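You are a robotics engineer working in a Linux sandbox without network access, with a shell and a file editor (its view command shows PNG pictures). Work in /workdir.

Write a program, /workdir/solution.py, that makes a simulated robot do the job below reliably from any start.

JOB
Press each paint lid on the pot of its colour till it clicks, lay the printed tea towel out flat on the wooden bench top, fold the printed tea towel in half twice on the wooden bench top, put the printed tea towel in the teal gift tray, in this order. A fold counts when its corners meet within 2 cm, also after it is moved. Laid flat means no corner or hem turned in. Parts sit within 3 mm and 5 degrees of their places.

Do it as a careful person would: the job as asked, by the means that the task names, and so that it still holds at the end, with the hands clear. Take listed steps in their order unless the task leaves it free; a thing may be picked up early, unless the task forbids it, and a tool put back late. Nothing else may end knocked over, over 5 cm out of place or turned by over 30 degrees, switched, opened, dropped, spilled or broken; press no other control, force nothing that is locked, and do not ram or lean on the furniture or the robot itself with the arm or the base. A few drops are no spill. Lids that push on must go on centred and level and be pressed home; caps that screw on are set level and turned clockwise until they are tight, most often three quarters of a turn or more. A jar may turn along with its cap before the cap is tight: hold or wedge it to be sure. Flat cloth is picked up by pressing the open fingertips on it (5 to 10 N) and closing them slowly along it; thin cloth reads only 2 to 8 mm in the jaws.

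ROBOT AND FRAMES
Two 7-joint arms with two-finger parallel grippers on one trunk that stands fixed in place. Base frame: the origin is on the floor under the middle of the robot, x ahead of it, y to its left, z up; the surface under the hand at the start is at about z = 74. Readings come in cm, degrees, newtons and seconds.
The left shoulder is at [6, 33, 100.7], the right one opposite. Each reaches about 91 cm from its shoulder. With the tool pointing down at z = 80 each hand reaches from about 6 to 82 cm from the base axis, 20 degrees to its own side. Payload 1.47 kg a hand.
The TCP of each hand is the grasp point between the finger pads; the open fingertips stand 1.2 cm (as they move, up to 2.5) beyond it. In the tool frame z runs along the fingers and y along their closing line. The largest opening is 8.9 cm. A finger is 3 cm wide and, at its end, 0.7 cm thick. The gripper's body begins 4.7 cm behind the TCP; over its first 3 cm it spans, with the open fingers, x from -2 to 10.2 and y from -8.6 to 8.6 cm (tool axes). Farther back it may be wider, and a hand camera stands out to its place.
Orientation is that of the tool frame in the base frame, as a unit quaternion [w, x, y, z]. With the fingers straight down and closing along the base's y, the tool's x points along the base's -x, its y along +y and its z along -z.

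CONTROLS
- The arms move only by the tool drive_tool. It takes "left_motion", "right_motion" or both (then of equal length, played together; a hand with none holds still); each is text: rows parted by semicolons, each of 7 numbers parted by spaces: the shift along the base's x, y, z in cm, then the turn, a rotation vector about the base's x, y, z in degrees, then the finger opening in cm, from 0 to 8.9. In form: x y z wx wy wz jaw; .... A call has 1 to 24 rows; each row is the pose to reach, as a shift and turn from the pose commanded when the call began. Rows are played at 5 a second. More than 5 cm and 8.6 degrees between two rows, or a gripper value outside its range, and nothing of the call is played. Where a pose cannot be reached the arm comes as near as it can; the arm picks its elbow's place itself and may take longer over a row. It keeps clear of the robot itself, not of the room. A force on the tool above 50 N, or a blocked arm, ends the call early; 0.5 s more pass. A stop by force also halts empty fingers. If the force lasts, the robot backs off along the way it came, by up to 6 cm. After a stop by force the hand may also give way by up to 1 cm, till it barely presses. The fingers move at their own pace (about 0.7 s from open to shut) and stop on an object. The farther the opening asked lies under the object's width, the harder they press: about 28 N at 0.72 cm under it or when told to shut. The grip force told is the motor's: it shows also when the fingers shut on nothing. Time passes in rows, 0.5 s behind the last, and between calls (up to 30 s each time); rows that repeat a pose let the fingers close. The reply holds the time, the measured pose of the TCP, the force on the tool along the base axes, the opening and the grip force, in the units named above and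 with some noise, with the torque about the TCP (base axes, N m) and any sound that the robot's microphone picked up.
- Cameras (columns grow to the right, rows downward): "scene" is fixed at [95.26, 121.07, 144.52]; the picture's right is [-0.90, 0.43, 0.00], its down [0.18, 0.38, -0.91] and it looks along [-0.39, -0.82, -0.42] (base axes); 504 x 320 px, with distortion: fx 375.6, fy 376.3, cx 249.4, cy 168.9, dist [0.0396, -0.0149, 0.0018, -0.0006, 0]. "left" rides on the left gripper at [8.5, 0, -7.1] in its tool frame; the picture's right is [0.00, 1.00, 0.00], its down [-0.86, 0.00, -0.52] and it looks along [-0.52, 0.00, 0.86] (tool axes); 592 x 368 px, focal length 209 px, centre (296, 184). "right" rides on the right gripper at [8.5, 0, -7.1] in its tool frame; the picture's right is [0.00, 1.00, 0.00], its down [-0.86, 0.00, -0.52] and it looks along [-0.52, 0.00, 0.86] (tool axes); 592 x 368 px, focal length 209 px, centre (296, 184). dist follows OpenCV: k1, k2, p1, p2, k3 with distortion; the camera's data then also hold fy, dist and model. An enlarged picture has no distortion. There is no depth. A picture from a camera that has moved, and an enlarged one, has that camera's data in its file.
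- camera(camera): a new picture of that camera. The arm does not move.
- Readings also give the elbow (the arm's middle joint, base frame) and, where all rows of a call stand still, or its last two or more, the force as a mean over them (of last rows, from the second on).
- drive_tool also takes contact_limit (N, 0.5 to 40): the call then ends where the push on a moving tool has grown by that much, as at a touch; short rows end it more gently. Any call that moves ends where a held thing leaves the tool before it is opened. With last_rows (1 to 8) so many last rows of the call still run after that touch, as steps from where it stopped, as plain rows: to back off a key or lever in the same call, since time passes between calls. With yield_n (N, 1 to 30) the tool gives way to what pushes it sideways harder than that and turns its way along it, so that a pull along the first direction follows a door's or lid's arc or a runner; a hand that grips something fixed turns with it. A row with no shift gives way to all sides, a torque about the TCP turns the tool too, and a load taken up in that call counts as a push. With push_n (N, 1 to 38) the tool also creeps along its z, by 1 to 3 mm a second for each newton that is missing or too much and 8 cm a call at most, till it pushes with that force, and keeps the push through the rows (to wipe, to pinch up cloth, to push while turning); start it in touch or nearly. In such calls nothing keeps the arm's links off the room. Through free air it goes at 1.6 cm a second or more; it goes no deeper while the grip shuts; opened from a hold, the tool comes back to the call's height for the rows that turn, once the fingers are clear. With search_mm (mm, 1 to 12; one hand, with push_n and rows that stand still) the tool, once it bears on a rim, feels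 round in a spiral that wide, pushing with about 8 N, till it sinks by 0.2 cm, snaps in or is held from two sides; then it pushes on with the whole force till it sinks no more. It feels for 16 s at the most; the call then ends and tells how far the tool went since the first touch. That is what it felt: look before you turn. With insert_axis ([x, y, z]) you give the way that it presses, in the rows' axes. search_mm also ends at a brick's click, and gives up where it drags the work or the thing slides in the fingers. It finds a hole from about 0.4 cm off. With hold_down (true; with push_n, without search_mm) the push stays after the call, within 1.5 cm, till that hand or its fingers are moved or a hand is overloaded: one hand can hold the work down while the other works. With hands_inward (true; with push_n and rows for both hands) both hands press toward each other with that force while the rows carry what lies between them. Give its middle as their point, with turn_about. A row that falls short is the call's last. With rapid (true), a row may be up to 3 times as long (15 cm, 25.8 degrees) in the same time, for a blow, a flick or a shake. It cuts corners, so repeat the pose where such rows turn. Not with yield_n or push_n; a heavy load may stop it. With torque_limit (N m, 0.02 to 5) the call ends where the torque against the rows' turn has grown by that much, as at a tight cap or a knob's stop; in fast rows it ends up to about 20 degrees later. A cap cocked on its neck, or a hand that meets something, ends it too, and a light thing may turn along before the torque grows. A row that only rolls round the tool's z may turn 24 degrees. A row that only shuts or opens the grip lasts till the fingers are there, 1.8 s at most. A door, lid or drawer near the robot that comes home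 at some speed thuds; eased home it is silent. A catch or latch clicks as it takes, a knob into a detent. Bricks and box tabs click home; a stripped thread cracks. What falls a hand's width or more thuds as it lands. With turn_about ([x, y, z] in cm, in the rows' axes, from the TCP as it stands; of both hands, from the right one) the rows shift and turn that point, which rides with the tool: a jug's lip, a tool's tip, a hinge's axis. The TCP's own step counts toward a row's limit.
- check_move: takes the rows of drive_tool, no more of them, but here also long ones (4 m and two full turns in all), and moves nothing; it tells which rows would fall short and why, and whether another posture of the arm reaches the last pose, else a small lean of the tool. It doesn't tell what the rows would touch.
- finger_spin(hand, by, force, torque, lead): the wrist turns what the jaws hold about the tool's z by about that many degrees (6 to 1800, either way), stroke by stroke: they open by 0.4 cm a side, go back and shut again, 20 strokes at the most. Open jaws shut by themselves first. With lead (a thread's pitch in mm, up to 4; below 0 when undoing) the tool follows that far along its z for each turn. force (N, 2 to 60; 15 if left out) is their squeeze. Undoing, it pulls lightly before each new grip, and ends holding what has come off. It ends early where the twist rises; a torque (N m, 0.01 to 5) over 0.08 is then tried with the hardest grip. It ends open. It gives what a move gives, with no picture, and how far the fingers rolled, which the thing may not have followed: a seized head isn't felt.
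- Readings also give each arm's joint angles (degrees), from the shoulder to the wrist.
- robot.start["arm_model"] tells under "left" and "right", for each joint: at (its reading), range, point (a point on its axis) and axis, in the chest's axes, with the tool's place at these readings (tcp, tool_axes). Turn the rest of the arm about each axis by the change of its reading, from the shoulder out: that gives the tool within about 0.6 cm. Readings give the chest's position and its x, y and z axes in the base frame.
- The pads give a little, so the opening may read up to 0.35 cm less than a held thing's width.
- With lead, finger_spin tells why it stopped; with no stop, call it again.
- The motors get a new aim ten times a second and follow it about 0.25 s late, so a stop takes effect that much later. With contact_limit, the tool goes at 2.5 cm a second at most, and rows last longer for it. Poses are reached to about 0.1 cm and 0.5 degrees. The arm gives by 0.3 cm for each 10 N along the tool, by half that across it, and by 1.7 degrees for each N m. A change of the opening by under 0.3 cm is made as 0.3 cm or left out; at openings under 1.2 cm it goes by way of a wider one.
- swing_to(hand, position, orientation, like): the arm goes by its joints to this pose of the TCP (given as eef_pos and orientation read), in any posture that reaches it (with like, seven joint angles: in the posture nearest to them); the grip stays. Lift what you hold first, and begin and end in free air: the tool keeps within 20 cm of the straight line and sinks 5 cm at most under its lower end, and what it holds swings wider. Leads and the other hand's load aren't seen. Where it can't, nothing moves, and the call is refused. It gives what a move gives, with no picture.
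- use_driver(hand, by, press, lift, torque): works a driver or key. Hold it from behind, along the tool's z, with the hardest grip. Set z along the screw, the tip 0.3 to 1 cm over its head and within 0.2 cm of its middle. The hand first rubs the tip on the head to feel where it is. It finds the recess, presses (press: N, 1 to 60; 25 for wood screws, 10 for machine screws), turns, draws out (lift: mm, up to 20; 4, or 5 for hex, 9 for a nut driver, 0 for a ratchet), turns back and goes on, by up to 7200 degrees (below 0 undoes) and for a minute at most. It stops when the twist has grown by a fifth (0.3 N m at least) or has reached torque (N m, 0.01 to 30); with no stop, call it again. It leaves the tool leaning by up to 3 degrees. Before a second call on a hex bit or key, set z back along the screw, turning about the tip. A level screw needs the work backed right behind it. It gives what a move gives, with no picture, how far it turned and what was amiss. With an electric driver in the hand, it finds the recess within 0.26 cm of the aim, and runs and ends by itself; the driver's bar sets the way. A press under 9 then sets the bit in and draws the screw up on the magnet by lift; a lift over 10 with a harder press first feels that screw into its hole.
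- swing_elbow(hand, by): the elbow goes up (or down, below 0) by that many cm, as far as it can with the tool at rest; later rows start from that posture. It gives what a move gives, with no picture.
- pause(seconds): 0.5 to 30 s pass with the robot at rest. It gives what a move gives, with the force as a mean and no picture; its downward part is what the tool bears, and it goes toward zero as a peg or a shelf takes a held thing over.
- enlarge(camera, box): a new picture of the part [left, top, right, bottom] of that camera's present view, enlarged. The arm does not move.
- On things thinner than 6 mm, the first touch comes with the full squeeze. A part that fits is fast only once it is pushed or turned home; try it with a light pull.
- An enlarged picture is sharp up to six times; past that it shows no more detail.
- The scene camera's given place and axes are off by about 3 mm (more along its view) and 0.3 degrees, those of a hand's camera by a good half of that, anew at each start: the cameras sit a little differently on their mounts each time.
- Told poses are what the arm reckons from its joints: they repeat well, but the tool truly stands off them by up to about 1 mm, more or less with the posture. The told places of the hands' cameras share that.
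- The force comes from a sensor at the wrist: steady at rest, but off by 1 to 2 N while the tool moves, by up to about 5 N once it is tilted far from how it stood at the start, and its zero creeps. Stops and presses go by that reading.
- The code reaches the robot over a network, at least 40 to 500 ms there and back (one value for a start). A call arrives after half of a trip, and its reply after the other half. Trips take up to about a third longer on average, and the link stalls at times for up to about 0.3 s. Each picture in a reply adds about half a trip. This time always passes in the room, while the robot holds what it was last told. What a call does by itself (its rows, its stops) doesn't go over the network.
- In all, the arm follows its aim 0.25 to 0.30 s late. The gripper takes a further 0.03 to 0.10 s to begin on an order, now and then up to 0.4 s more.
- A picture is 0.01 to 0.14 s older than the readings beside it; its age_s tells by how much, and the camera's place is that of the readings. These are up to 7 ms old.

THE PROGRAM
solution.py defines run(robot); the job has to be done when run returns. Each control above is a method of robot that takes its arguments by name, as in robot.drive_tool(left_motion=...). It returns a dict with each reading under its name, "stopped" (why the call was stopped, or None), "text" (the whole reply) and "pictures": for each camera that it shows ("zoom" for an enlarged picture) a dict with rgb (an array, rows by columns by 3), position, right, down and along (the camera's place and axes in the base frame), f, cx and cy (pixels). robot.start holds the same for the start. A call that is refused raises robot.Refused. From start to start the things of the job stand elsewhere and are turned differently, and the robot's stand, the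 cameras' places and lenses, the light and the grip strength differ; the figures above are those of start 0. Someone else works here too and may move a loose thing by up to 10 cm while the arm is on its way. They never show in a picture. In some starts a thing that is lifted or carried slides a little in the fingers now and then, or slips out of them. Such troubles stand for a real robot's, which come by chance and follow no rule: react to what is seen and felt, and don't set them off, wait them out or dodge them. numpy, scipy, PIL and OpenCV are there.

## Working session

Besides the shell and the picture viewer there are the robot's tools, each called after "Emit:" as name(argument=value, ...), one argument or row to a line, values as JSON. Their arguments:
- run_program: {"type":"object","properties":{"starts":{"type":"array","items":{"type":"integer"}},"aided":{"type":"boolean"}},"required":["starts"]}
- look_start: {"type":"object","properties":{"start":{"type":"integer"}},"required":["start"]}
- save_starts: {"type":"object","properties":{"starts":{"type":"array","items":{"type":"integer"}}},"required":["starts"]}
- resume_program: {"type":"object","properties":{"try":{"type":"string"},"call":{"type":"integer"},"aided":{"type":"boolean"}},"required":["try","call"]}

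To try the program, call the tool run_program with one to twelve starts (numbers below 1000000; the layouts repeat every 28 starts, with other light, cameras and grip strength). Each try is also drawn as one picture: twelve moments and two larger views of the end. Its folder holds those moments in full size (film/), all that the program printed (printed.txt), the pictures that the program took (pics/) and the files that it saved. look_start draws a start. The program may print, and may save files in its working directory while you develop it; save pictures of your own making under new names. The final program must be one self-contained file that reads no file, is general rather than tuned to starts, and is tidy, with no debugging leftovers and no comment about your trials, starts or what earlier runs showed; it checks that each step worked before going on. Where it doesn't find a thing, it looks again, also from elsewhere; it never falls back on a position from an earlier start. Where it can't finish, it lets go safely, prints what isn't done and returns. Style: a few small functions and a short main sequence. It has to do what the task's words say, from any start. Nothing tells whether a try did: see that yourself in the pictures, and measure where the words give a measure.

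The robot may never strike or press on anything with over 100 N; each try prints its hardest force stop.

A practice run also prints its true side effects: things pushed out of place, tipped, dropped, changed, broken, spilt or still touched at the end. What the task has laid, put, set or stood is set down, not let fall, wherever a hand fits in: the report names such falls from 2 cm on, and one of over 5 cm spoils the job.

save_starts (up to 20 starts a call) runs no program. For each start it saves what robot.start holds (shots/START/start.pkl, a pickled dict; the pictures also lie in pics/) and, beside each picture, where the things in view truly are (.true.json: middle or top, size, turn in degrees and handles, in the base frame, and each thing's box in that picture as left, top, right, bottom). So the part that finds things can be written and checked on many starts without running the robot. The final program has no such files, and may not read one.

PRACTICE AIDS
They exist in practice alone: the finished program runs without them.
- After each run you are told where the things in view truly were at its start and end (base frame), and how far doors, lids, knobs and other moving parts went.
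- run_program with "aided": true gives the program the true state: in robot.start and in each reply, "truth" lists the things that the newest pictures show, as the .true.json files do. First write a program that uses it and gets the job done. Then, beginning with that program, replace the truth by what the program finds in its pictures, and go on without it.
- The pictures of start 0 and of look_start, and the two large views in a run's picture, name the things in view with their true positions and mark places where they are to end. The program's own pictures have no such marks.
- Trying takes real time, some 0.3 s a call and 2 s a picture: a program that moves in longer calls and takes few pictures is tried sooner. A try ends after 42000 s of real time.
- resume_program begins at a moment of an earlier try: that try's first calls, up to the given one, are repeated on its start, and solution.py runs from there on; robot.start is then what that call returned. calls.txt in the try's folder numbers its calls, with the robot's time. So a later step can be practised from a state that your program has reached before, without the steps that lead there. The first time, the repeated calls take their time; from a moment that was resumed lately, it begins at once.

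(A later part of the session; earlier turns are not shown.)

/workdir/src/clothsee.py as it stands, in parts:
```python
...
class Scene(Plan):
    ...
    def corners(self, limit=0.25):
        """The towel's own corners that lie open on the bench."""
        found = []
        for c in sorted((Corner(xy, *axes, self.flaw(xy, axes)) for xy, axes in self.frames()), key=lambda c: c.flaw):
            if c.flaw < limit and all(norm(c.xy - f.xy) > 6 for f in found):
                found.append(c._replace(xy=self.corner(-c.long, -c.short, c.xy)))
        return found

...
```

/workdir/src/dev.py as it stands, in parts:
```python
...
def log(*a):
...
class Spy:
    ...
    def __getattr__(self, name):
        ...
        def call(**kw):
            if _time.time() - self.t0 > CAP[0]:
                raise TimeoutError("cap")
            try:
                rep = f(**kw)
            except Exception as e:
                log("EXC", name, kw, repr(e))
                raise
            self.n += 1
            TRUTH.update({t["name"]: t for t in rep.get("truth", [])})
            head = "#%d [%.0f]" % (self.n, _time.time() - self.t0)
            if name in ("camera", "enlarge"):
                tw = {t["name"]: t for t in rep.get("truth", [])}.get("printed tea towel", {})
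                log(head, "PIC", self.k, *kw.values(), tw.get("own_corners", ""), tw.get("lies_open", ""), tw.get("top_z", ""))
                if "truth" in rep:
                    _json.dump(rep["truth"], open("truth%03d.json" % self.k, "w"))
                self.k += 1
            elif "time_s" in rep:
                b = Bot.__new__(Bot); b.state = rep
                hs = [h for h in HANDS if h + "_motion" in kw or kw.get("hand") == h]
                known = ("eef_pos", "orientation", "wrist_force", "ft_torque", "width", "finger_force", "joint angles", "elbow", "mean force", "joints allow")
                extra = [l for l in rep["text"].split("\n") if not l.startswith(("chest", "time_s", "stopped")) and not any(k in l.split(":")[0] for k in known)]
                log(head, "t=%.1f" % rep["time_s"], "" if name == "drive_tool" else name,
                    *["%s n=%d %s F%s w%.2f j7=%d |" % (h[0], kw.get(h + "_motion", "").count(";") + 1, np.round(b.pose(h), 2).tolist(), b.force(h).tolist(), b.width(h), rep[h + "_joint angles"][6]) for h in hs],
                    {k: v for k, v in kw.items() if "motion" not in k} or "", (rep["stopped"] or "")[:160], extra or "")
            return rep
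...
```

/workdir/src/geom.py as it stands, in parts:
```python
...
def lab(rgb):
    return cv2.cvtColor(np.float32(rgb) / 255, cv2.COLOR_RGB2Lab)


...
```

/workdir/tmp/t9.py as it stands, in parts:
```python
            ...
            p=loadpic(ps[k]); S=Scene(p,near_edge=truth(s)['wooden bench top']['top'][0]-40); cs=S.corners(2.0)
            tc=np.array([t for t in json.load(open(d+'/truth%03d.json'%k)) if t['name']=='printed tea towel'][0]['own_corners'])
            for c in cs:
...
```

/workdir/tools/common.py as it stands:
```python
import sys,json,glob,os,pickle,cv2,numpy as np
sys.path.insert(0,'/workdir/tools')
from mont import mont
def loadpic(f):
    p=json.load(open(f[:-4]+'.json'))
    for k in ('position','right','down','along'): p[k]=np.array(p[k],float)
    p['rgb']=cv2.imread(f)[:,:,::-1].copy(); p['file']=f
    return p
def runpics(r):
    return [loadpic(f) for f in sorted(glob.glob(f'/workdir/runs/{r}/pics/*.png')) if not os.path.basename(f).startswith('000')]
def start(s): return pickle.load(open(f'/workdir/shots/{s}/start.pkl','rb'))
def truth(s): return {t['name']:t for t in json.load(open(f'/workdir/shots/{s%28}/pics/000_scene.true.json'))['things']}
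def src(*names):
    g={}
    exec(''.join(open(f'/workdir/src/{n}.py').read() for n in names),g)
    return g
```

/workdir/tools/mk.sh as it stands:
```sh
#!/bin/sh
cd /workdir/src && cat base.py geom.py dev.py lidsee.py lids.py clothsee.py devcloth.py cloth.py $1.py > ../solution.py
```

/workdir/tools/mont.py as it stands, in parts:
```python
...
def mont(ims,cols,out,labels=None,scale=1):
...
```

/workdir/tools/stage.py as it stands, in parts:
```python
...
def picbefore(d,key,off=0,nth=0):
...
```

```bash
cd /workdir && cat tools/stage.py tools/mont.py && cut -c1-260 runs/012_start24/log.txt | head -60
```

```text
# stage.py RUN KEY cols scale [offset] [nth] : montage of the picture taken just before the log line starting with KEY
import sys,re; sys.path.insert(0,'/workdir/tools')
from common import *
def picbefore(d,key,off=0,nth=0):
    k=None;ks=[]
    for l in open(d+'/log.txt'):
        m=re.search(r'PIC (\d+)',l)
        if m: k=int(m.group(1))
        if l.startswith(key): ks.append(k)
    if len(ks)<=nth or not ks: return None
    ps=[p for p in sorted(glob.glob(d+'/pics/*.png')) if not os.path.basename(p).startswith('000')]
    return ps[ks[nth]+off]
if __name__=='__main__':
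    run,key,cols,scale=sys.argv[1],sys.argv[2],int(sys.argv[3]),float(sys.argv[4])
    off=int(sys.argv[5]) if len(sys.argv)>5 else 0
    nth=int(sys.argv[6]) if len(sys.argv)>6 else 0
    fs=[];lab=[]
    for d in sorted(glob.glob(f'/workdir/runs/{run}_start*'),key=lambda d:int(d.split('start')[-1])):
        f=picbefore(d,key,off,nth)
        if f: fs.append(f); lab.append(d.split('start')[-1]+' '+os.path.basename(f))
    mont(fs,cols,'/workdir/tmp/a.png',lab,scale)
import cv2,sys,numpy as np
def mont(ims,cols,out,labels=None,scale=1):
    ims=[cv2.imread(i) if isinstance(i,str) else i for i in ims]
    if scale!=1: ims=[cv2.resize(i,None,fx=scale,fy=scale,interpolation=cv2.INTER_AREA if scale<1 else cv2.INTER_CUBIC) for i in ims]
    h=max(i.shape[0] for i in ims); w=max(i.shape[1] for i in ims)
    rows=(len(ims)+cols-1)//cols
    M=np.zeros((rows*h,cols*w,3),np.uint8)
    for k,i in enumerate(ims):
        if i.ndim==2: i=cv2.cvtColor(i,cv2.COLOR_GRAY2BGR)
        r,c=divmod(k,cols); M[r*h:r*h+i.shape[0],c*w:c*w+i.shape[1]]=i
        if labels: cv2.putText(M,str(labels[k]),(c*w+4,r*h+16),0,0.5,(0,255,255),1)
    cv2.imwrite(out,M)
if __name__=='__main__':
    out,cols,scale=sys.argv[1],int(sys.argv[2]),float(sys.argv[3])
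    fs=sys.argv[4:]
    mont(fs,cols,out,[f[-34:] for f in fs],scale)
VARIANT 1.5 {1: (3.0, 3.0, 3.4), 2: (2.8, 3.2, 4.0), 4: (3.0, 3.6, 4.6)}
#1 [16] t=5.3  l n=23 [48.05, 24.95, 115.99, 180.34, 0.0, -0.23] F[0.1, -0.1, -0.1] w8.87 j7=11 |   
#2 [19] PIC 0 left [[67.9, 40.7, 74.1], [60.5, 40.2, 74.1], [64.6, 36.1, 74.8], [66.4, 40.2, 75.3]] 0.21 80.3
TRAYSEEN [34.94, 28.24] [29.85, 22.68] 87.54 [35.1, 28.4, 74.4] -92.0
BENCH 22.0 -10.76 22.3
#3 [38] t=11.7  l n=24 [47.97, 25.02, 115.98, 179.54, 0.34, 0.23] F[-0.1, 0.0, 0.1] w8.87 j7=11 | r n=24 [46.41, -21.55, 107.5, 169.45, -0.11, 0.01] F[0.2, -0.4, 0.1] w8.87 j7=32 |   
#4 [47] t=14.5  l n=10 [47.97, 25.02, 115.98, 179.54, 0.34, 0.23] F[0.1, 0.1, -0.1] w8.87 j7=11 | r n=10 [48.98, -18.8, 108.04, 89.84, -0.08, 0.08] F[0.3, -0.1, -0.1] w8.87 j7=109 |   
#5 [49] PIC 1 left [[67.9, 40.7, 74.1], [60.5, 40.2, 74.1], [64.6, 36.1, 74.8], [66.4, 40.2, 75.3]] 0.21 80.3
TRAYSEEN [34.92, 28.34] [29.64, 22.71] 87.66 [35.1, 28.4, 74.4] -92.0
#6 [53] PIC 2 right [[67.9, 40.7, 74.1], [60.5, 40.2, 74.1], [64.6, 36.1, 74.8], [66.4, 40.2, 75.3]] 0.21 80.3
VIEW_flat 0 False 0 0.22 [([51.9, 31.2], np.float64(0.33))] TW [[67.9, 40.7, 74.1], [60.5, 40.2, 74.1], [64.6, 36.1, 74.8], [66.4, 40.2, 75.3]] 0.21 top 80.3
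#7 [66] t=19.2  l n=12 [49.92, 36.32, 103.97, 270.0, -0.32, -0.49] F[0.0, 0.2, 0.0] w8.87 j7=86 | r n=12 [43.99, -42.77, 103.95, 90.16, 0.16, 0.0] F[0.3, -0.2, 0.1] w8.87 j7=89 |   
#8 [68] PIC 3 left [[67.9, 40.7, 74.1], [60.5, 40.2, 74.1], [64.6, 36.1, 74.8], [66.4, 40.2, 75.3]] 0.21 80.3
#9 [90] t=24.8  l n=21 [56.74, 28.81, 75.82, 130.31, -0.24, -0.52] F[-0.1, 0.1, 0.1] w4.00 j7=-48 |   
#10 [133] t=26.5  l n=4 [56.9, 28.75, 74.45, 129.95, 0.26, 0.01] F[-0.5, 0.4, 3.3] w4.00 j7=-47 |   
PRESS {'left': np.float64(3.1999999999999997)} [[0.04, 0.0, 0.02]]
#11 [184] t=28.8  l n=7 [58.46, 29.95, 74.7, 129.84, -0.1, 0.05] F[-1.7, -0.7, 7.1] w0.65 j7=-49 |   
#12 [216] t=30.1  l n=2 [58.25, 30.23, 76.18, 130.1, 0.2, 0.16] F[0.1, 0.1, -0.1] w0.52 j7=-49 |   
#13 [301] t=34.9  l n=19 [26.96, -8.77, 120.04, 180.0, 0.0, 0.0] F[-0.1, 0.2, -0.5] w0.36 j7=65 |   
#14 [370] t=39.5  l n=18 [71.98, 11.23, 82.0, 180.0, 0.0, 0.0] F[-0.1, 0.1, -0.6] w0.36 j7=19 |   
#15 [394] t=40.7  l n=2 [72.06, 11.24, 76.56, 180.0, 0.11, 0.0] F[0.0, 0.2, 0.7] w0.36 j7=19 |   
#16 [428] t=44.1  l n=7 [72.0, 11.24, 82.43, 180.0, 0.0, 0.0] F[0.0, 0.3, -0.1] w3.40 j7=19 |   
#17 [434] t=47.7  l n=10 [48.1, 24.97, 115.97, 180.11, 0.11, 0.11] F[-0.2, 0.2, 0.0] w8.84 j7=10 | r n=10 [42.0, -7.84, 97.05, 90.16, -0.32, -0.0] F[0.1, -0.2, 0.2] w8.87 j7=126 |   
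#18 [436] PIC 4 right [[43.5, 6.5, 74.5], [53.0, -9.7, 75.5], [66.0, 11.5, 74.4], [51.6, 11.8, 74.1]] 0.33 79.8
FETCHED TW [[43.5, 6.5, 74.5], [53.0, -9.7, 75.5], [66.0, 11.5, 74.4], [51.6, 11.8, 74.1]] 0.33 top 79.8
#19 [445] t=51.4  r n=8 [46.24, 4.89, 75.75, 103.81, 0.14, 0.18] F[0.0, -0.3, 0.2] w4.00 j7=114 |   
#20 [454] t=53.0  r n=4 [46.17, 4.9, 74.4, 103.9, -0.07, -0.09] F[0.4, 0.0, 2.8] w4.00 j7=114 |   
PRESS {'right': np.float64(2.5999999999999996)} [[0.05, -0.02, -0.01]]
#21 [476] t=55.3  r n=7 [48.07, 5.41, 74.52, 103.9, -0.02, 0.16] F[-1.8, -1.4, 7.3] w0.65 j7=113 |   
#22 [489] t=56.5  r n=2 [48.21, 5.12, 76.41, 104.13, 0.06, -0.48] F[0.2, -0.2, 0.0] w0.23 j7=113 |   
#23 [538] t=61.4  r n=20 [16.9, -0.78, 131.94, 179.77, 1.85, 5.96] F[0.1, -0.5, -0.4] w0.23 j7=69 |   
#24 [586] t=66.9  r n=23 [79.04, -23.65, 81.91, 180.35, 9.64, 1.18] F[0.3, -0.1, 0.1] w0.23 j7=1 |   
#25 [604] t=68.8  r n=5 [61.95, -32.8, 91.09, 180.11, 0.46, 0.0] F[-0.2, -0.3, -0.5] w0.23 j7=-4 |   
#26 [614] t=69.9 swing_elbow r n=1 [61.99, -32.8, 91.09, 180.0, 0.23, -0.11] F[0.2, -0.3, -0.3] w0.23 j7=-4 | {'hand': 'right', 'by': 10}  ['right hand out of reach, approached as far as the arm can: row 1']
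#27 [653] t=73.9  l n=12 [34.04, -0.66, 97.09, 270.16, 0.32, -0.32] F[-0.1, 0.2, -0.1] w8.84 j7=136 |   
#28 [658] PIC 5 left [[60.8, -34.7, 88.3], [54.0, -17.0, 74.4], [36.0, -2.7, 74.1], [59.3, -9.5, 74.1]] 0.3 92.0
TIP 0 49.76 [] 0.23 [3.6, 24.3, 43.3, 29.0] [34.0, 46.3, 61.6, 54.6]
#29 [700] t=78.4  l n=12 [47.88, 24.93, 115.94, 180.0, 0.23, 0.0] F[-0.3, 0.2, -0.2] w8.84 j7=10 | r n=12 [69.06, -23.87, 80.05, 180.0, 0.23, -0.11] F[-0.1, -0.4, -0.1] w0.23 j7=1 |   
#30 [720] t=80.4  r n=2 [68.99, -23.81, 76.49, 180.0, -0.11, 0.11] F[0.5, -0.7, 1.7] w0.29 j7=0 |   
#31 [740] t=83.7  r n=7 [68.98, -23.71, 82.37, 180.0, -0.23, 0.11] F[0.0, -0.5, 0.2] w3.40 j7=1 |   
SETBACK the towel is out of reach ['flatten', 'take_short_edge', 'take_diagonal', 'take_anywhere']
#32 [744] t=86.3  l n=1 [47.88, 24.92, 115.98, 180.0, 0.23, 0.0] F[-0.1, 0.1, -0.1] w4.00 j7=10 | r n=1 [68.98, -23.76, 82.43, 180.0, -0.34, 0.11] F[-0.3, -0.5, -0.2] w4.00 j7=1 |   
#33 [748] t=87.5  l n=2 [47.89, 24.92, 115.98, 180.0, 0.23, 0.0] F[-0.2, 0.2, -0.2] w4.00 j7=10 | r n=2 [69.01, -23.81, 88.07, 180.0, -0.23, 0.11] F[-0.1, -0.3, -0.3] w4.00 j7=2 |   
#34 [755] t=90.8  l n=12 [47.98, 24.98, 115.99, 180.0, 0.23, 0.0] F[0.0, 0.0, -0.2] w8.87 j7=10 | r n=12 [48.96, -18.75, 108.0, 89.68, -0.16, 0.0] F[0.3, -0.3, -0.1] w8.87 j7=110 |   
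#35 [756] PIC 6 left [[72.0, -25.8, 77.0], [54.0, -16.9, 74.4], [36.1, -2.7, 74.1], [59.3, -9.5, 74.1]] 0.3 79.2
TRAYSEEN [34.96, 28.33] [29.63, 22.7] 87.51 [35.1, 28.4, 74.4] -92.0
#36 [759] PIC 7 right [[72.0, -25.8, 77.0], [54.0, -16.9, 74.4], [36.1, -2.7, 74.1], [59.3, -9.5, 74.1]] 0.3 79.2
VIEW_flat 0 False 0 0.3 [] TW [[72.0, -25.8, 77.0], [54.0, -16.9, 74.4], [36.1, -2.7, 74.1], [59.3, -9.5, 74.1]] 0.3 top 79.2
#37 [771] t=97.1  r n=21 [39.63, -3.35, 75.8, 231.7, -0.31, -0.15] F[0.0, -0.3, 0.5] w4.00 j7=-15 |   
#38 [783] t=98.7  r n=4 [39.6, -3.41, 74.3, 231.7, 0.0, 0.26] F[0.2, -0.1, 0.2] w4.03 j7=-16 |   
#39 [793] t=99.7  r n=1 [39.6, -3.4, 74.2, 231.7, 0.0, 0.26] F[0.2, 0.0, 2.5] w4.03 j7=-16 |   
PRESS {'right': np.float64(2.0)} [[-0.01, 0.0, 0.0]]
#40 [824] t=102.0  r n=7 [38.28, -2.19, 74.23, 231.08, 0.57, 0.4] F[1.8, -1.8, 6.6] w0.43 j7=-12 |   
#41 [853] t=103.8  r n=2 [37.77, -2.2, 76.42, 232.1, -0.31, -0.41] F[0.4, -0.2, 0.1] w0.23 j7=-11 |   
#42 [915] t=107.6  r n=15 [17.0, -0.72, 131.9, 179.89, 2.07, 5.73] F[0.5, -0.3, -0.5] w0.23 j7=70 |   
#43 [999] t=113.2  r n=23 [79.02, -23.71, 82.05, 180.12, 9.87, 1.39] F[0.4, -0.2, 0.0] w0.23 j7=-2 |   
#44 [1029] t=115.2  r n=5 [62.02, -32.76, 90.99, 179.89, 0.34, -0.0] F[0.1, -0.2, 0.2] w0.23 j7=-8 |   
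#45 [1050] t=116.7 swing_elbow r n=1 [62.06, -32.92, 90.99, 179.89, 0.23, -0.11] F[0.0, -0.9, 0.2] w0.23 j7=0 | {'hand': 'right', 'by': 10}  ['right hand out of reach, approached as far as the arm can: row 1']
#46 [1101] t=120.7  l n=12 [34.03, -0.64, 96.99, 269.84, -0.32, 0.0] F[-0.2, 0.4, -0.2] w8.87 j7=135 |   
#47 [1106] PIC 8 left [[39.2, -4.8, 74.1], [54.1, -2.0, 74.1], [60.2, -31.8, 89.8], [53.6, -13.9, 75.1]] 0.27 92.4
```

```bash
cd /workdir && cat > tools/mv.py <<'EOF'
# mv.py RUN start:KEY[:off[:nth]],... cols scale [z] [x0 y0 x1 y1]: plan views with masks, corners, truth
import sys; sys.path.insert(0,'/workdir/tools')
from stage import *
G=src('base','geom','dev','clothsee')
def edge_of(d):
    for l in open(d+'/log.txt'):
        if l.startswith('BENCH'): return float(l.split()[3])
    return 22.3
def truth_of(f):
    d=os.path.dirname(os.path.dirname(f))
    ps=[p for p in sorted(glob.glob(d+'/pics/*.png')) if not os.path.basename(p).startswith('000')]
    t=d+'/truth%03d.json'%ps.index(f)
    return {x['name']:x for x in json.load(open(t))} if os.path.exists(t) else {}
def draw(f,z=74.2,area=((12,-55),(100,45)),edge=None,cell=0.2):
    d=os.path.dirname(os.path.dirname(f))
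    pic=loadpic(f); S=G['Scene'](pic,z,area,cell,near_edge=edge or edge_of(d))
    im=np.uint8(S.rgb[:,:,::-1]).copy()
    P=lambda xy:tuple(int(round(v)) for v in ((np.array(xy[:2])-S.low)/S.cell)[::-1])
    cs,_=cv2.findContours(np.uint8(S.cloth),cv2.RETR_LIST,cv2.CHAIN_APPROX_NONE); cv2.drawContours(im,cs,-1,(0,255,0),1)
    try:
        for c in S.corners(1):
            col=(0,0,255) if c.flaw<.25 else (0,160,255)
            cv2.line(im,P(c.xy),P(c.xy+c.long*6),col,1); cv2.line(im,P(c.xy),P(c.xy+c.short*3),col,1)
    except Exception as e: print(e)
    for c in truth_of(f).get('printed tea towel',{}).get('own_corners',[]): cv2.circle(im,P(c),3,(255,0,255),1)
    return im[::-1,::-1].copy()
if __name__=='__main__':
    run,keys,cols,scale=sys.argv[1:5]
    z=float(sys.argv[5]) if len(sys.argv)>5 else 74.2
    area=((12,-55),(100,45)) if len(sys.argv)<7 else np.array(list(map(float,sys.argv[6:10]))).reshape(2,2)
    ims=[];lab=[]
    for k in keys.split(','):
        a=k.split(':'); d=f'/workdir/runs/{run}_start{a[0]}' if run!='-' else glob.glob(f'/workdir/runs/{a[0]}_*')[0]
        f=picbefore(d,a[1],*map(int,a[2:]))
        if f: ims.append(draw(f,z,area)); lab.append(k)
    mont(ims,int(cols),'/workdir/tmp/a.png',lab,float(scale))
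EOF
python tools/mv.py 012 24:TIP,24:TIP:0:1,20:TIP:0:1,7:TIP,7:TIP:0:1,1:TIP,53:TIP,53:TIP:0:3,27:TIP:0:1 3 1
```

```text
(no output)
```

View /workdir/tmp/a.png

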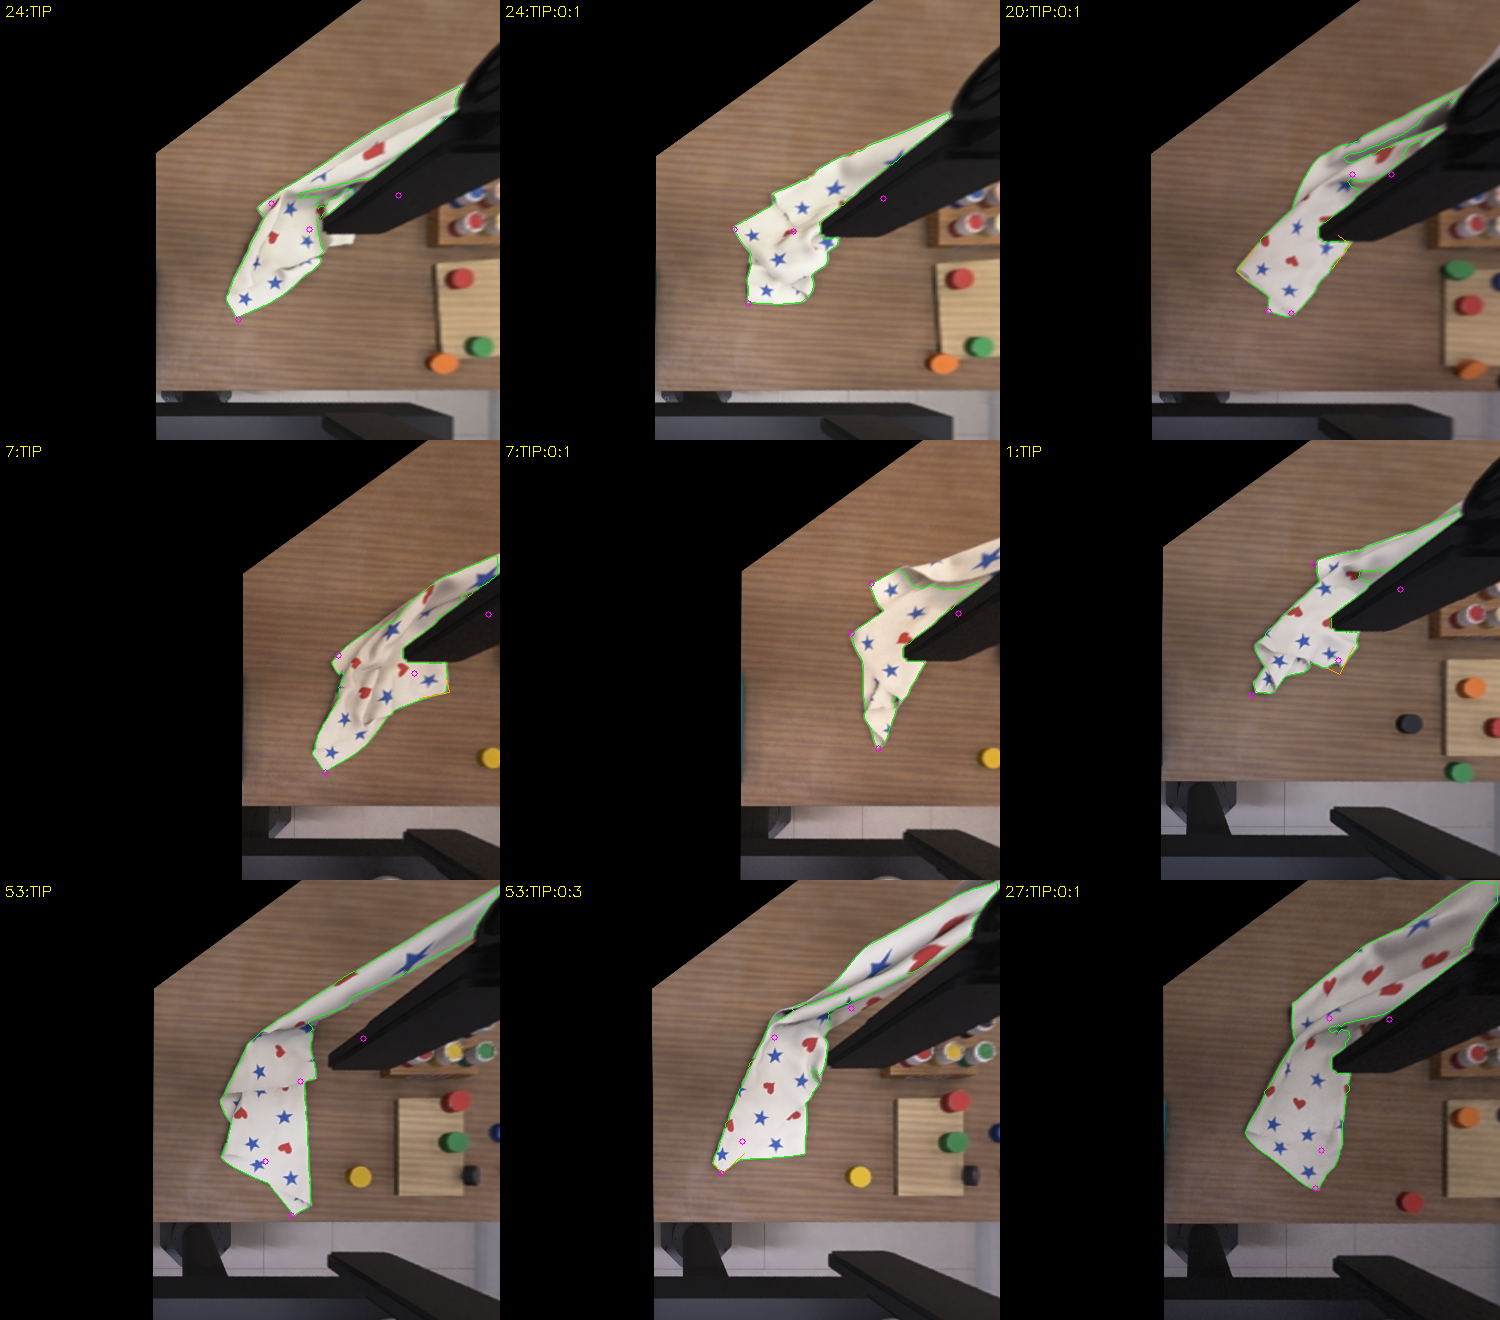

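```bash
cd /workdir && python tools/mv.py 012 1:EARS,1:EARS:0:1,2:EARS,7:EARS,18:EARS,25:EARS,25:EARS:0:1,27:EARS,27:EARS:0:1,32:EARS,32:EARS:0:1,53:EARS 4 1 74.2 20 -50 80 30; grep -H EARS runs/012_*/log.txt | sed 's/np.float64//g;s/runs.012_start//;s/.log.txt//' | cut -c1-250
```

```text
1:EARS [53.2, -3.6] 19.96 [] [2.5, 25.3, 38.6, 42.1] [21.9, 7.7, 33.5, 25.5]
1:EARS [60.6, -1.6] 25.81 [([60.7, -0.6], (0.0), 10)] [26.3, 1.6, 19.0, 40.1] [0.3, 26.8, 15.4, 40.5]
18:EARS [61.0, -17.2] 25.9 [] [44.0, 37.1, 1.9, 26.1] [40.4, 21.9, 26.8, 0.9]
2:EARS [57.6, -14.0] 29.54 [([58.0, -13.9], (0.0), -9)] [37.6, 38.3, 2.2, 30.1] [46.0, 25.1, 30.5, 0.3]
25:EARS [66.0, 12.8] 30.96 [([65.8, 14.0], (0.0), 9)] [31.0, 2.1, 36.2, 38.1] [0.8, 31.6, 42.6, 43.3]
25:EARS [56.4, 4.8] 23.54 [([56.5, 5.9], (0.13), 14)] [20.2, 38.3, 24.0, 3.4] [12.4, 35.3, 0.5, 25.0]
27:EARS [61.6, -20.8] 36.6 [] [46.4, 43.8, 1.6, 15.5] [34.8, 7.4, 36.8, 25.7]
27:EARS [59.6, -4.4] 25.12 [] [25.7, 1.6, 19.6, 36.7] [0.2, 26.1, 23.5, 37.3]
32:EARS [58.0, -8.6] 29.41 [([58.3, -8.5], (0.0), -2)] [46.0, 35.3, 1.4, 29.5] [45.3, 23.3, 30.4, 0.4]
32:EARS [56.4, -6.2] 26.79 [([56.4, -5.6], (0.0), 5)] [27.0, 1.6, 19.2, 39.8] [0.5, 27.7, 18.3, 41.3]
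53:EARS [57.8, 11.6] 22.46 [([42.9, 17.7], (0.61), -198)] [39.3, 40.8, 20.5, 0.5] [35.1, 45.1, 3.1, 23.0]
7:EARS [56.6, -17.4] 26.02 [([57.3, -18.8], (0.08), -48)] [42.9, 30.6, 26.7, 1.3] [32.8, 38.9, 0.6, 26.4]
```

View /workdir/tmp/a.png

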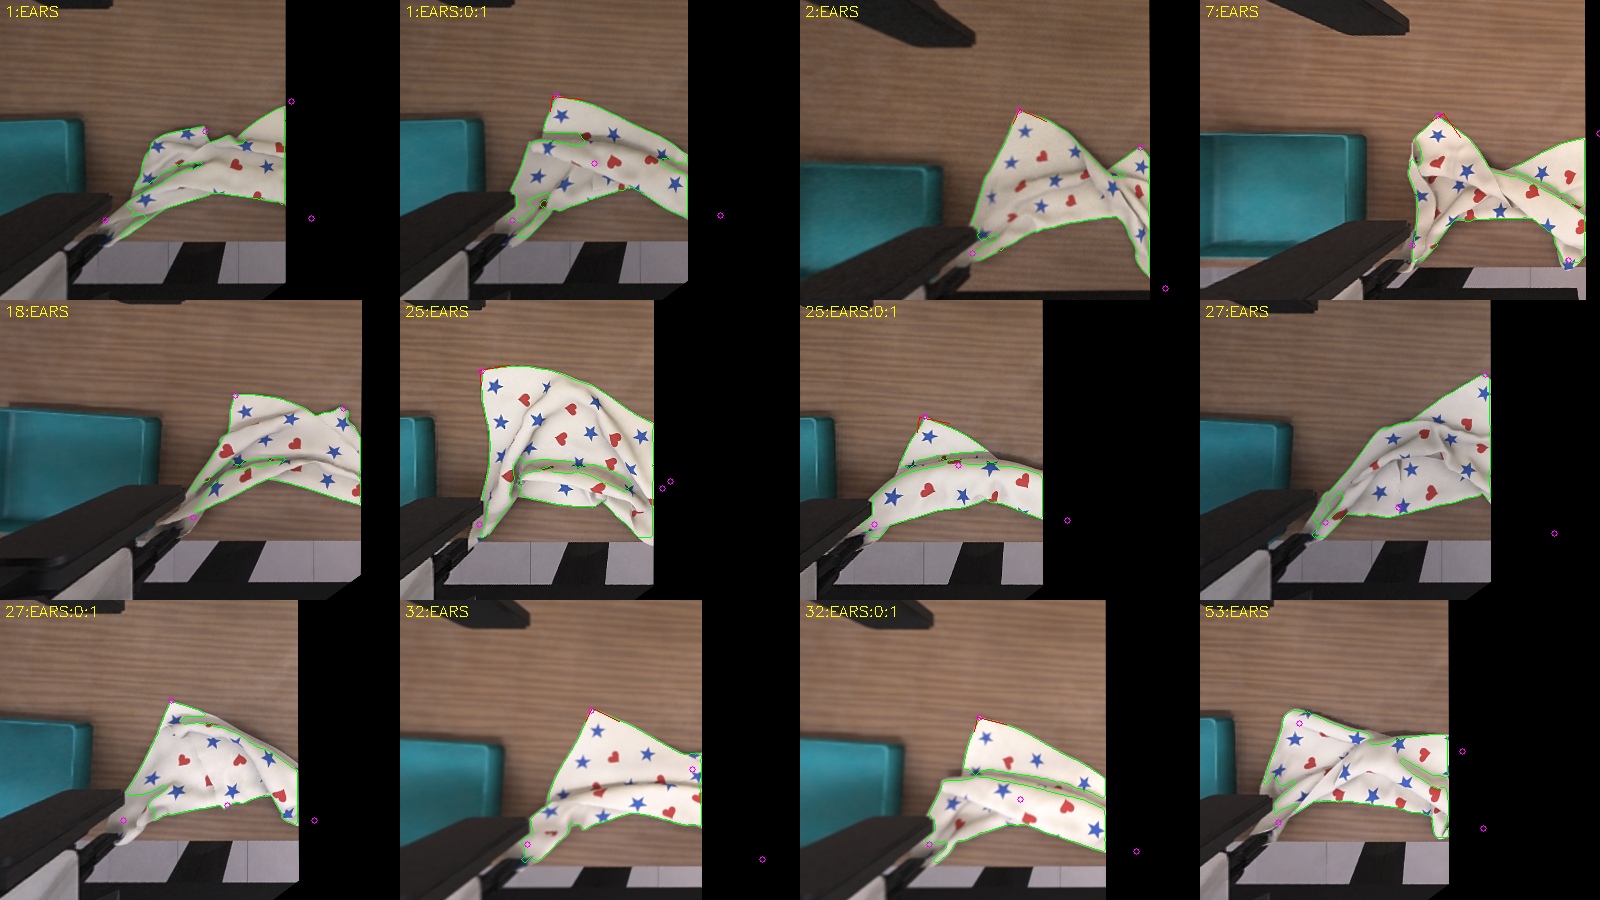

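```bash
cd /workdir && for s in 7 25 27 32 53; do grep -n VIEW_flat runs/012_start$s/log.txt | sed 's/np.float64//g' | awk -v s=$s '{print s, NR-1, $0}' | cut -c1-230; done | grep -v "0.2[0-9] top\|0.3[0-9] top"
```

```text
7 3 143:VIEW_flat 1 False 2 1.03 [([29.4, -43.9], (0.0)), ([29.5, -8.8], (0.0)), ([78.7, -10.2], (0.46))] TW [[30.2, -9.1, 74.4], [30.9, -43.3, 76.0], [78.2, -44.9, 75.1], [78.8, -11.1, 74.2]] 0.98 top 76.0
7 4 166:VIEW_flat 2 False 2 0.96 [([28.8, -43.4], (0.0)), ([29.4, -9.8], (0.0))] TW [[30.0, -10.6, 74.1], [29.7, -43.1, 75.8], [71.0, -45.9, 74.1], [70.1, -12.6, 74.1]] 0.9 top 75.8
7 5 191:VIEW_flat 3 False 2 1.05 [([29.9, -42.0], (0.0)), ([32.9, -6.5], (0.0)), ([80.0, -44.4], (0.0)), ([82.6, -10.0], (0.51))] TW [[81.5, -10.9, 75.8], [79.7, -44.4, 74.1], [30.3, -41.9, 74.1], [33.7, -7.3, 75.4]] 0.99 top 75.8
7 6 232:VIEW_flat 0 False 0 0.52 [([56.9, -41.8], (0.04)), ([59.8, -6.4], (0.1))] TW [[59.6, -7.0, 75.0], [56.6, -41.8, 74.1], [56.9, -40.9, 74.9], [54.8, -6.9, 76.2]] 0.49 top 76.3
25 1 85:VIEW_flat 1 False 2 1.05 [([33.7, -19.3], (0.0)), ([34.1, 16.3], (0.0)), ([84.4, 15.7], (0.0))] TW [[82.2, -18.9, 74.3], [83.4, 15.7, 75.1], [34.3, 16.4, 74.3], [33.9, -18.7, 74.1]] 0.99 top 75.5
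25 2 108:VIEW_flat 2 False 2 0.98 [([34.2, -19.2], (0.0)), ([34.2, 15.8], (0.0))] TW [[74.2, -18.9, 74.1], [74.2, 15.8, 74.1], [34.7, 15.7, 75.2], [34.3, -18.5, 74.1]] 0.91 top 75.6
25 3 133:VIEW_flat 3 True 2 1.08 [([33.5, -19.6], (0.0)), ([33.3, 16.0], (0.0)), ([84.0, -19.1], (0.0)), ([83.4, 16.4], (0.0))] TW [[34.4, -19.4, 75.3], [33.7, 15.9, 74.9], [82.9, 16.3, 75.2], [83.0, -18.3, 75.5]] 1.0 top 75.6
25 4 173:VIEW_flat 0 False 0 0.55 [([63.3, -19.3], (0.06)), ([61.7, 15.8], (0.31))] TW [[62.2, -19.1, 74.7], [60.6, 15.6, 74.9], [61.6, 15.9, 74.8], [62.7, -19.0, 74.7]] 0.52 top 75.7
25 5 252:VIEW_flat 1 False 0 0.7 [([35.0, -2.4], (0.0)), ([81.6, -18.9], (0.91))] TW [[53.1, -1.2, 74.6], [35.8, -2.3, 74.9], [81.4, -18.2, 75.7], [78.0, 14.7, 74.7]] 0.63 top 77.2
27 1 75:VIEW_flat 1 False 0 0.85 [([52.1, 8.6], (0.0))] TW [[50.2, -40.7, 74.4], [84.5, -34.4, 74.9], [80.8, 5.8, 74.3], [52.4, 8.3, 74.1]] 0.85 top 77.7
27 2 153:VIEW_flat 2 False 2 0.93 [([35.5, -22.7], (0.0)), ([41.8, 11.7], (0.0))] TW [[83.5, -27.4, 74.2], [84.0, 4.1, 74.1], [41.9, 11.6, 74.1], [35.6, -22.3, 74.1]] 0.89 top 77.4
27 3 165:VIEW_flat 0 False 2 0.93 [([35.5, -22.7], (0.0)), ([41.8, 11.9], (0.0))] TW [[83.5, -27.4, 74.2], [84.0, 4.1, 74.1], [41.9, 11.6, 74.1], [35.6, -22.3, 74.1]] 0.89 top 77.4
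27 4 177:VIEW_flat 0 False 2 0.93 [([35.5, -22.7], (0.0)), ([41.9, 11.9], (0.0))] TW [[83.5, -27.4, 74.2], [84.0, 4.1, 74.1], [41.9, 11.6, 74.1], [35.6, -22.3, 74.1]] 0.89 top 77.4
27 5 189:VIEW_flat 0 False 2 0.93 [([35.5, -22.7], (0.0)), ([41.8, 11.8], (0.0))] TW [[83.5, -27.4, 74.2], [84.0, 4.1, 74.1], [41.9, 11.6, 74.1], [35.6, -22.3, 74.1]] 0.89 top 77.4
32 1 73:VIEW_flat 1 False 2 0.86 [([30.0, -26.7], (0.0)), ([79.5, -32.5], (0.0)), ([41.2, 6.8], (0.03))] TW [[30.4, -26.6, 74.2], [41.4, 6.6, 74.1], [76.8, 2.0, 74.1], [79.1, -30.9, 75.3]] 0.8 top 77.0
32 2 96:VIEW_flat 2 False 2 0.95 [([29.0, -30.9], (0.0)), ([30.5, 4.3], (0.0))] TW [[29.5, -30.6, 74.4], [31.1, 2.9, 74.1], [68.0, 2.9, 74.1], [70.5, -31.3, 74.1]] 0.88 top 75.7
32 3 121:VIEW_flat 3 True 2 1.08 [([30.1, -31.9], (0.0)), ([30.0, 4.1], (0.0)), ([80.4, -31.7], (0.0)), ([80.1, 3.0], (0.0))] TW [[79.3, -31.6, 74.8], [78.2, 2.0, 75.1], [30.1, 3.9, 74.2], [30.2, -31.0, 74.6]] 1.0 top 75.2
32 4 150:VIEW_flat 0 False 0 0.58 [] TW [[51.7, -27.4, 74.1], [47.6, 5.6, 74.3], [53.6, 5.3, 74.3], [55.0, -28.4, 74.6]] 0.54 top 75.8
53 1 92:VIEW_flat 0 False 0 0.18 [([66.0, -9.8], (0.56))] TW [[60.7, -12.4, 74.1], [42.9, -13.7, 76.8], [34.3, -11.3, 74.3], [39.9, -12.8, 74.4]] 0.19 top 79.0
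53 2 202:VIEW_flat 1 False 1 0.82 [([33.6, -10.5], (0.0))] TW [[43.1, 3.6, 74.3], [33.9, -10.5, 74.4], [80.8, -25.6, 74.7], [81.6, 1.5, 74.1]] 0.77 top 77.4
```

```bash
cd /workdir && python tools/mv.py 012 7:VIEW_flat:0:3,7:VIEW_flat:0:5,7:VIEW_fold,25:VIEW_flat:0:1,25:VIEW_flat:0:3,25:VIEW_fold,25:VIEW_flat:0:5,27:VIEW_flat:0:1,27:VIEW_flat:0:2,32:VIEW_flat:0:1,32:VIEW_flat:0:3,53:VIEW_flat:0:2 4 1 74.2 20 -55 92 25
```

```text
(no output)
```

View /workdir/tmp/a.png

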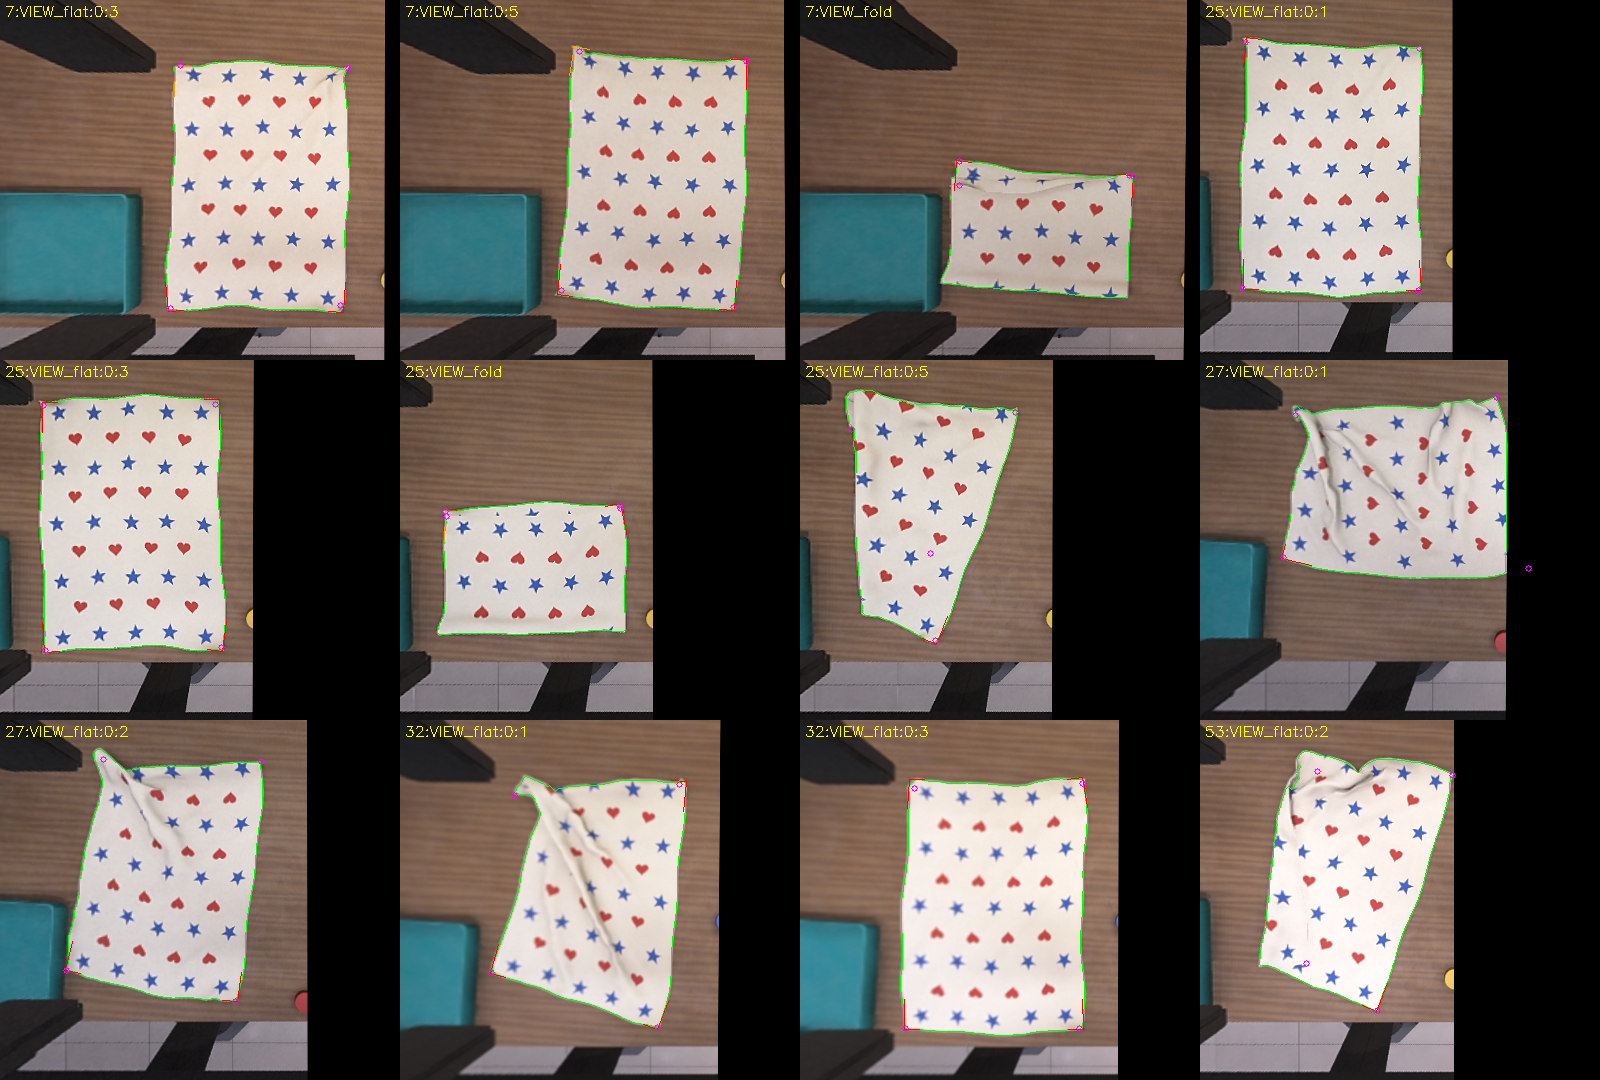

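```bash
cd /workdir && for s in 1 2 20 53 18; do echo == $s; grep -B4 -m1 "^SETBACK stopped" runs/012_start$s/log.txt | sed 's/np.float64//g' | cut -c1-330; done
```

```text
== 1
#82 [2052] t=187.7  l n=15 [26.12, 2.83, 124.15, 88.54, 0.38, -2.19] F[1.1, -37.6, -1.1] w0.24 j7=-55 | r n=15 [26.57, -25.94, 123.98, 91.38, 0.31, 1.46] F[-0.9, 37.8, 0.0] w0.29 j7=94 |   
#83 [2054] PIC 13 scene [[26.1, 4.4, 123.9], [25.4, -31.7, 122.1], [24.5, -21.3, 79.6], [15.9, -6.2, 87.6]] 0.11 125.4
HANG TW [[26.1, 4.4, 123.9], [25.4, -31.7, 122.1], [24.5, -21.3, 79.6], [15.9, -6.2, 87.6]] 0.11 top 125.4
#84 [2079] t=189.5  l n=21 [28.88, 6.01, 110.44, 91.46, -0.51, 2.1] F[0.3, 0.4, -0.4] w0.00 j7=-64 | r n=21 [28.42, -29.28, 110.52, 88.22, -0.51, -1.45] F[-0.1, 0.3, -0.5] w0.24 j7=92 |  stopped in row 5 (left hand): the held thing left the tool; the commanded pose is now the measured one 
SETBACK stopped in row 5 (left hand): the held thing left the tool; the commanded pose is now the measured one ['flatten', 'comb_out', 'carry']
== 2
#172 [3115] t=351.1  r n=2 [55.27, -16.16, 76.56, 156.57, -0.41, -0.27] F[-0.1, 0.2, 0.0] w0.12 j7=64 |   
#173 [3119] PIC 21 right [166, 130, 426, 292] [[22.3, -43.2, 74.3], [50.6, -38.1, 75.1], [29.0, -4.6, 79.5], [55.9, -17.4, 76.4]] 0.42 79.8
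Z_corner 0.12
#174 [3166] t=354.0  l n=16 [27.74, -5.15, 103.55, 270.16, -0.32, -0.0] F[0.6, 0.8, -0.6] w0.23 j7=142 | r n=16 [27.78, -36.46, 103.43, 90.16, 0.41, -0.08] F[0.0, 0.0, 0.1] w0.00 j7=58 |  stopped in row 11 (right hand): the held thing left the tool; the commanded pose is now the measured one 
SETBACK stopped in row 11 (right hand): the held thing left the tool; the commanded pose is now the measured one ['flatten', 'comb_out', 'carry']
== 20
PRESS {'right': (8.7)} [[-0.02, 0.22, 0.03]]
#37 [721] t=89.2  r n=7 [28.93, -12.36, 74.15, 259.86, 0.25, 0.06] F[1.6, -0.8, 6.1] w0.16 j7=-20 |   
#38 [734] t=90.3  r n=2 [28.36, -12.52, 76.57, 259.86, 0.09, 0.07] F[-0.2, 0.3, -0.6] w0.13 j7=-13 |   
#39 [777] t=93.4  r n=18 [25.17, -8.95, 111.98, 179.66, 0.46, 1.72] F[-0.1, 0.3, -0.1] w0.00 j7=64 |  stopped in row 13 (right hand): the held thing left the tool; the commanded pose is now the measured one 
SETBACK stopped in row 13 (right hand): the held thing left the tool; the commanded pose is now the measured one ['flatten', 'take_short_edge', 'take_diagonal', 'carry']
== 53
#65 [1234] t=148.3  l n=1 [34.54, -11.65, 74.08, 266.6, 2.1, -0.22] F[-0.6, 0.5, 3.6] w4.20 j7=157 |   
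PRESS {'left': (3.4)} [[0.07, -0.11, 0.03]]
#66 [1253] t=150.4  l n=7 [36.51, -11.96, 74.24, 266.68, 2.58, -0.56] F[-2.2, -0.4, 7.7] w0.64 j7=156 |   
#67 [1265] t=151.6  l n=2 [36.71, -11.56, 76.44, 266.6, 0.02, 0.65] F[-0.3, -0.3, -0.2] w0.00 j7=152 |  stopped in row 2 (left hand): the held thing left the tool; the commanded pose is now the measured one 
SETBACK stopped in row 2 (left hand): the held thing left the tool; the commanded pose is now the measured one ['flatten', 'take_short_edge', 'take_diagonal', 'take_corner', 'pinch', 'carry']
== 18
#136 [3236] PIC 18 scene [[21.8, -34.5, 79.9], [24.3, -17.6, 89.5], [27.1, -9.8, 126.0], [27.4, -42.3, 126.2]] 0.11 126.2
HANG TW [[21.8, -34.5, 79.9], [24.3, -17.6, 89.5], [27.1, -9.8, 126.0], [27.4, -42.3, 126.2]] 0.11 top 126.2
#137 [3296] t=335.5  l n=21 [76.2, -10.08, 78.19, 270.17, 25.52, -15.62] F[2.3, -5.3, 0.2] w0.26 j7=135 | r n=21 [76.38, -41.44, 77.98, 89.92, 3.81, -0.89] F[0.4, 5.4, -0.1] w0.19 j7=99 |   
#138 [3329] t=337.7  l n=11 [79.58, -10.21, 78.77, 269.7, 59.69, -34.78] F[4.0, -2.1, -0.3] w0.19 j7=154 | r n=11 [79.1, -41.16, 77.69, 90.41, 13.16, -1.09] F[0.6, 2.6, -0.3] w0.19 j7=103 |  stopped in row 8 (left hand): the arm was blocked (hand on something outside); the commanded pose is now the measured one ['the left wrist 
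SETBACK stopped in row 8 (left hand): the arm was blocked (hand on something outside); the commanded pose is now the measured one ['flatten', 'comb_out', 'lay_edge', 'carry']
```

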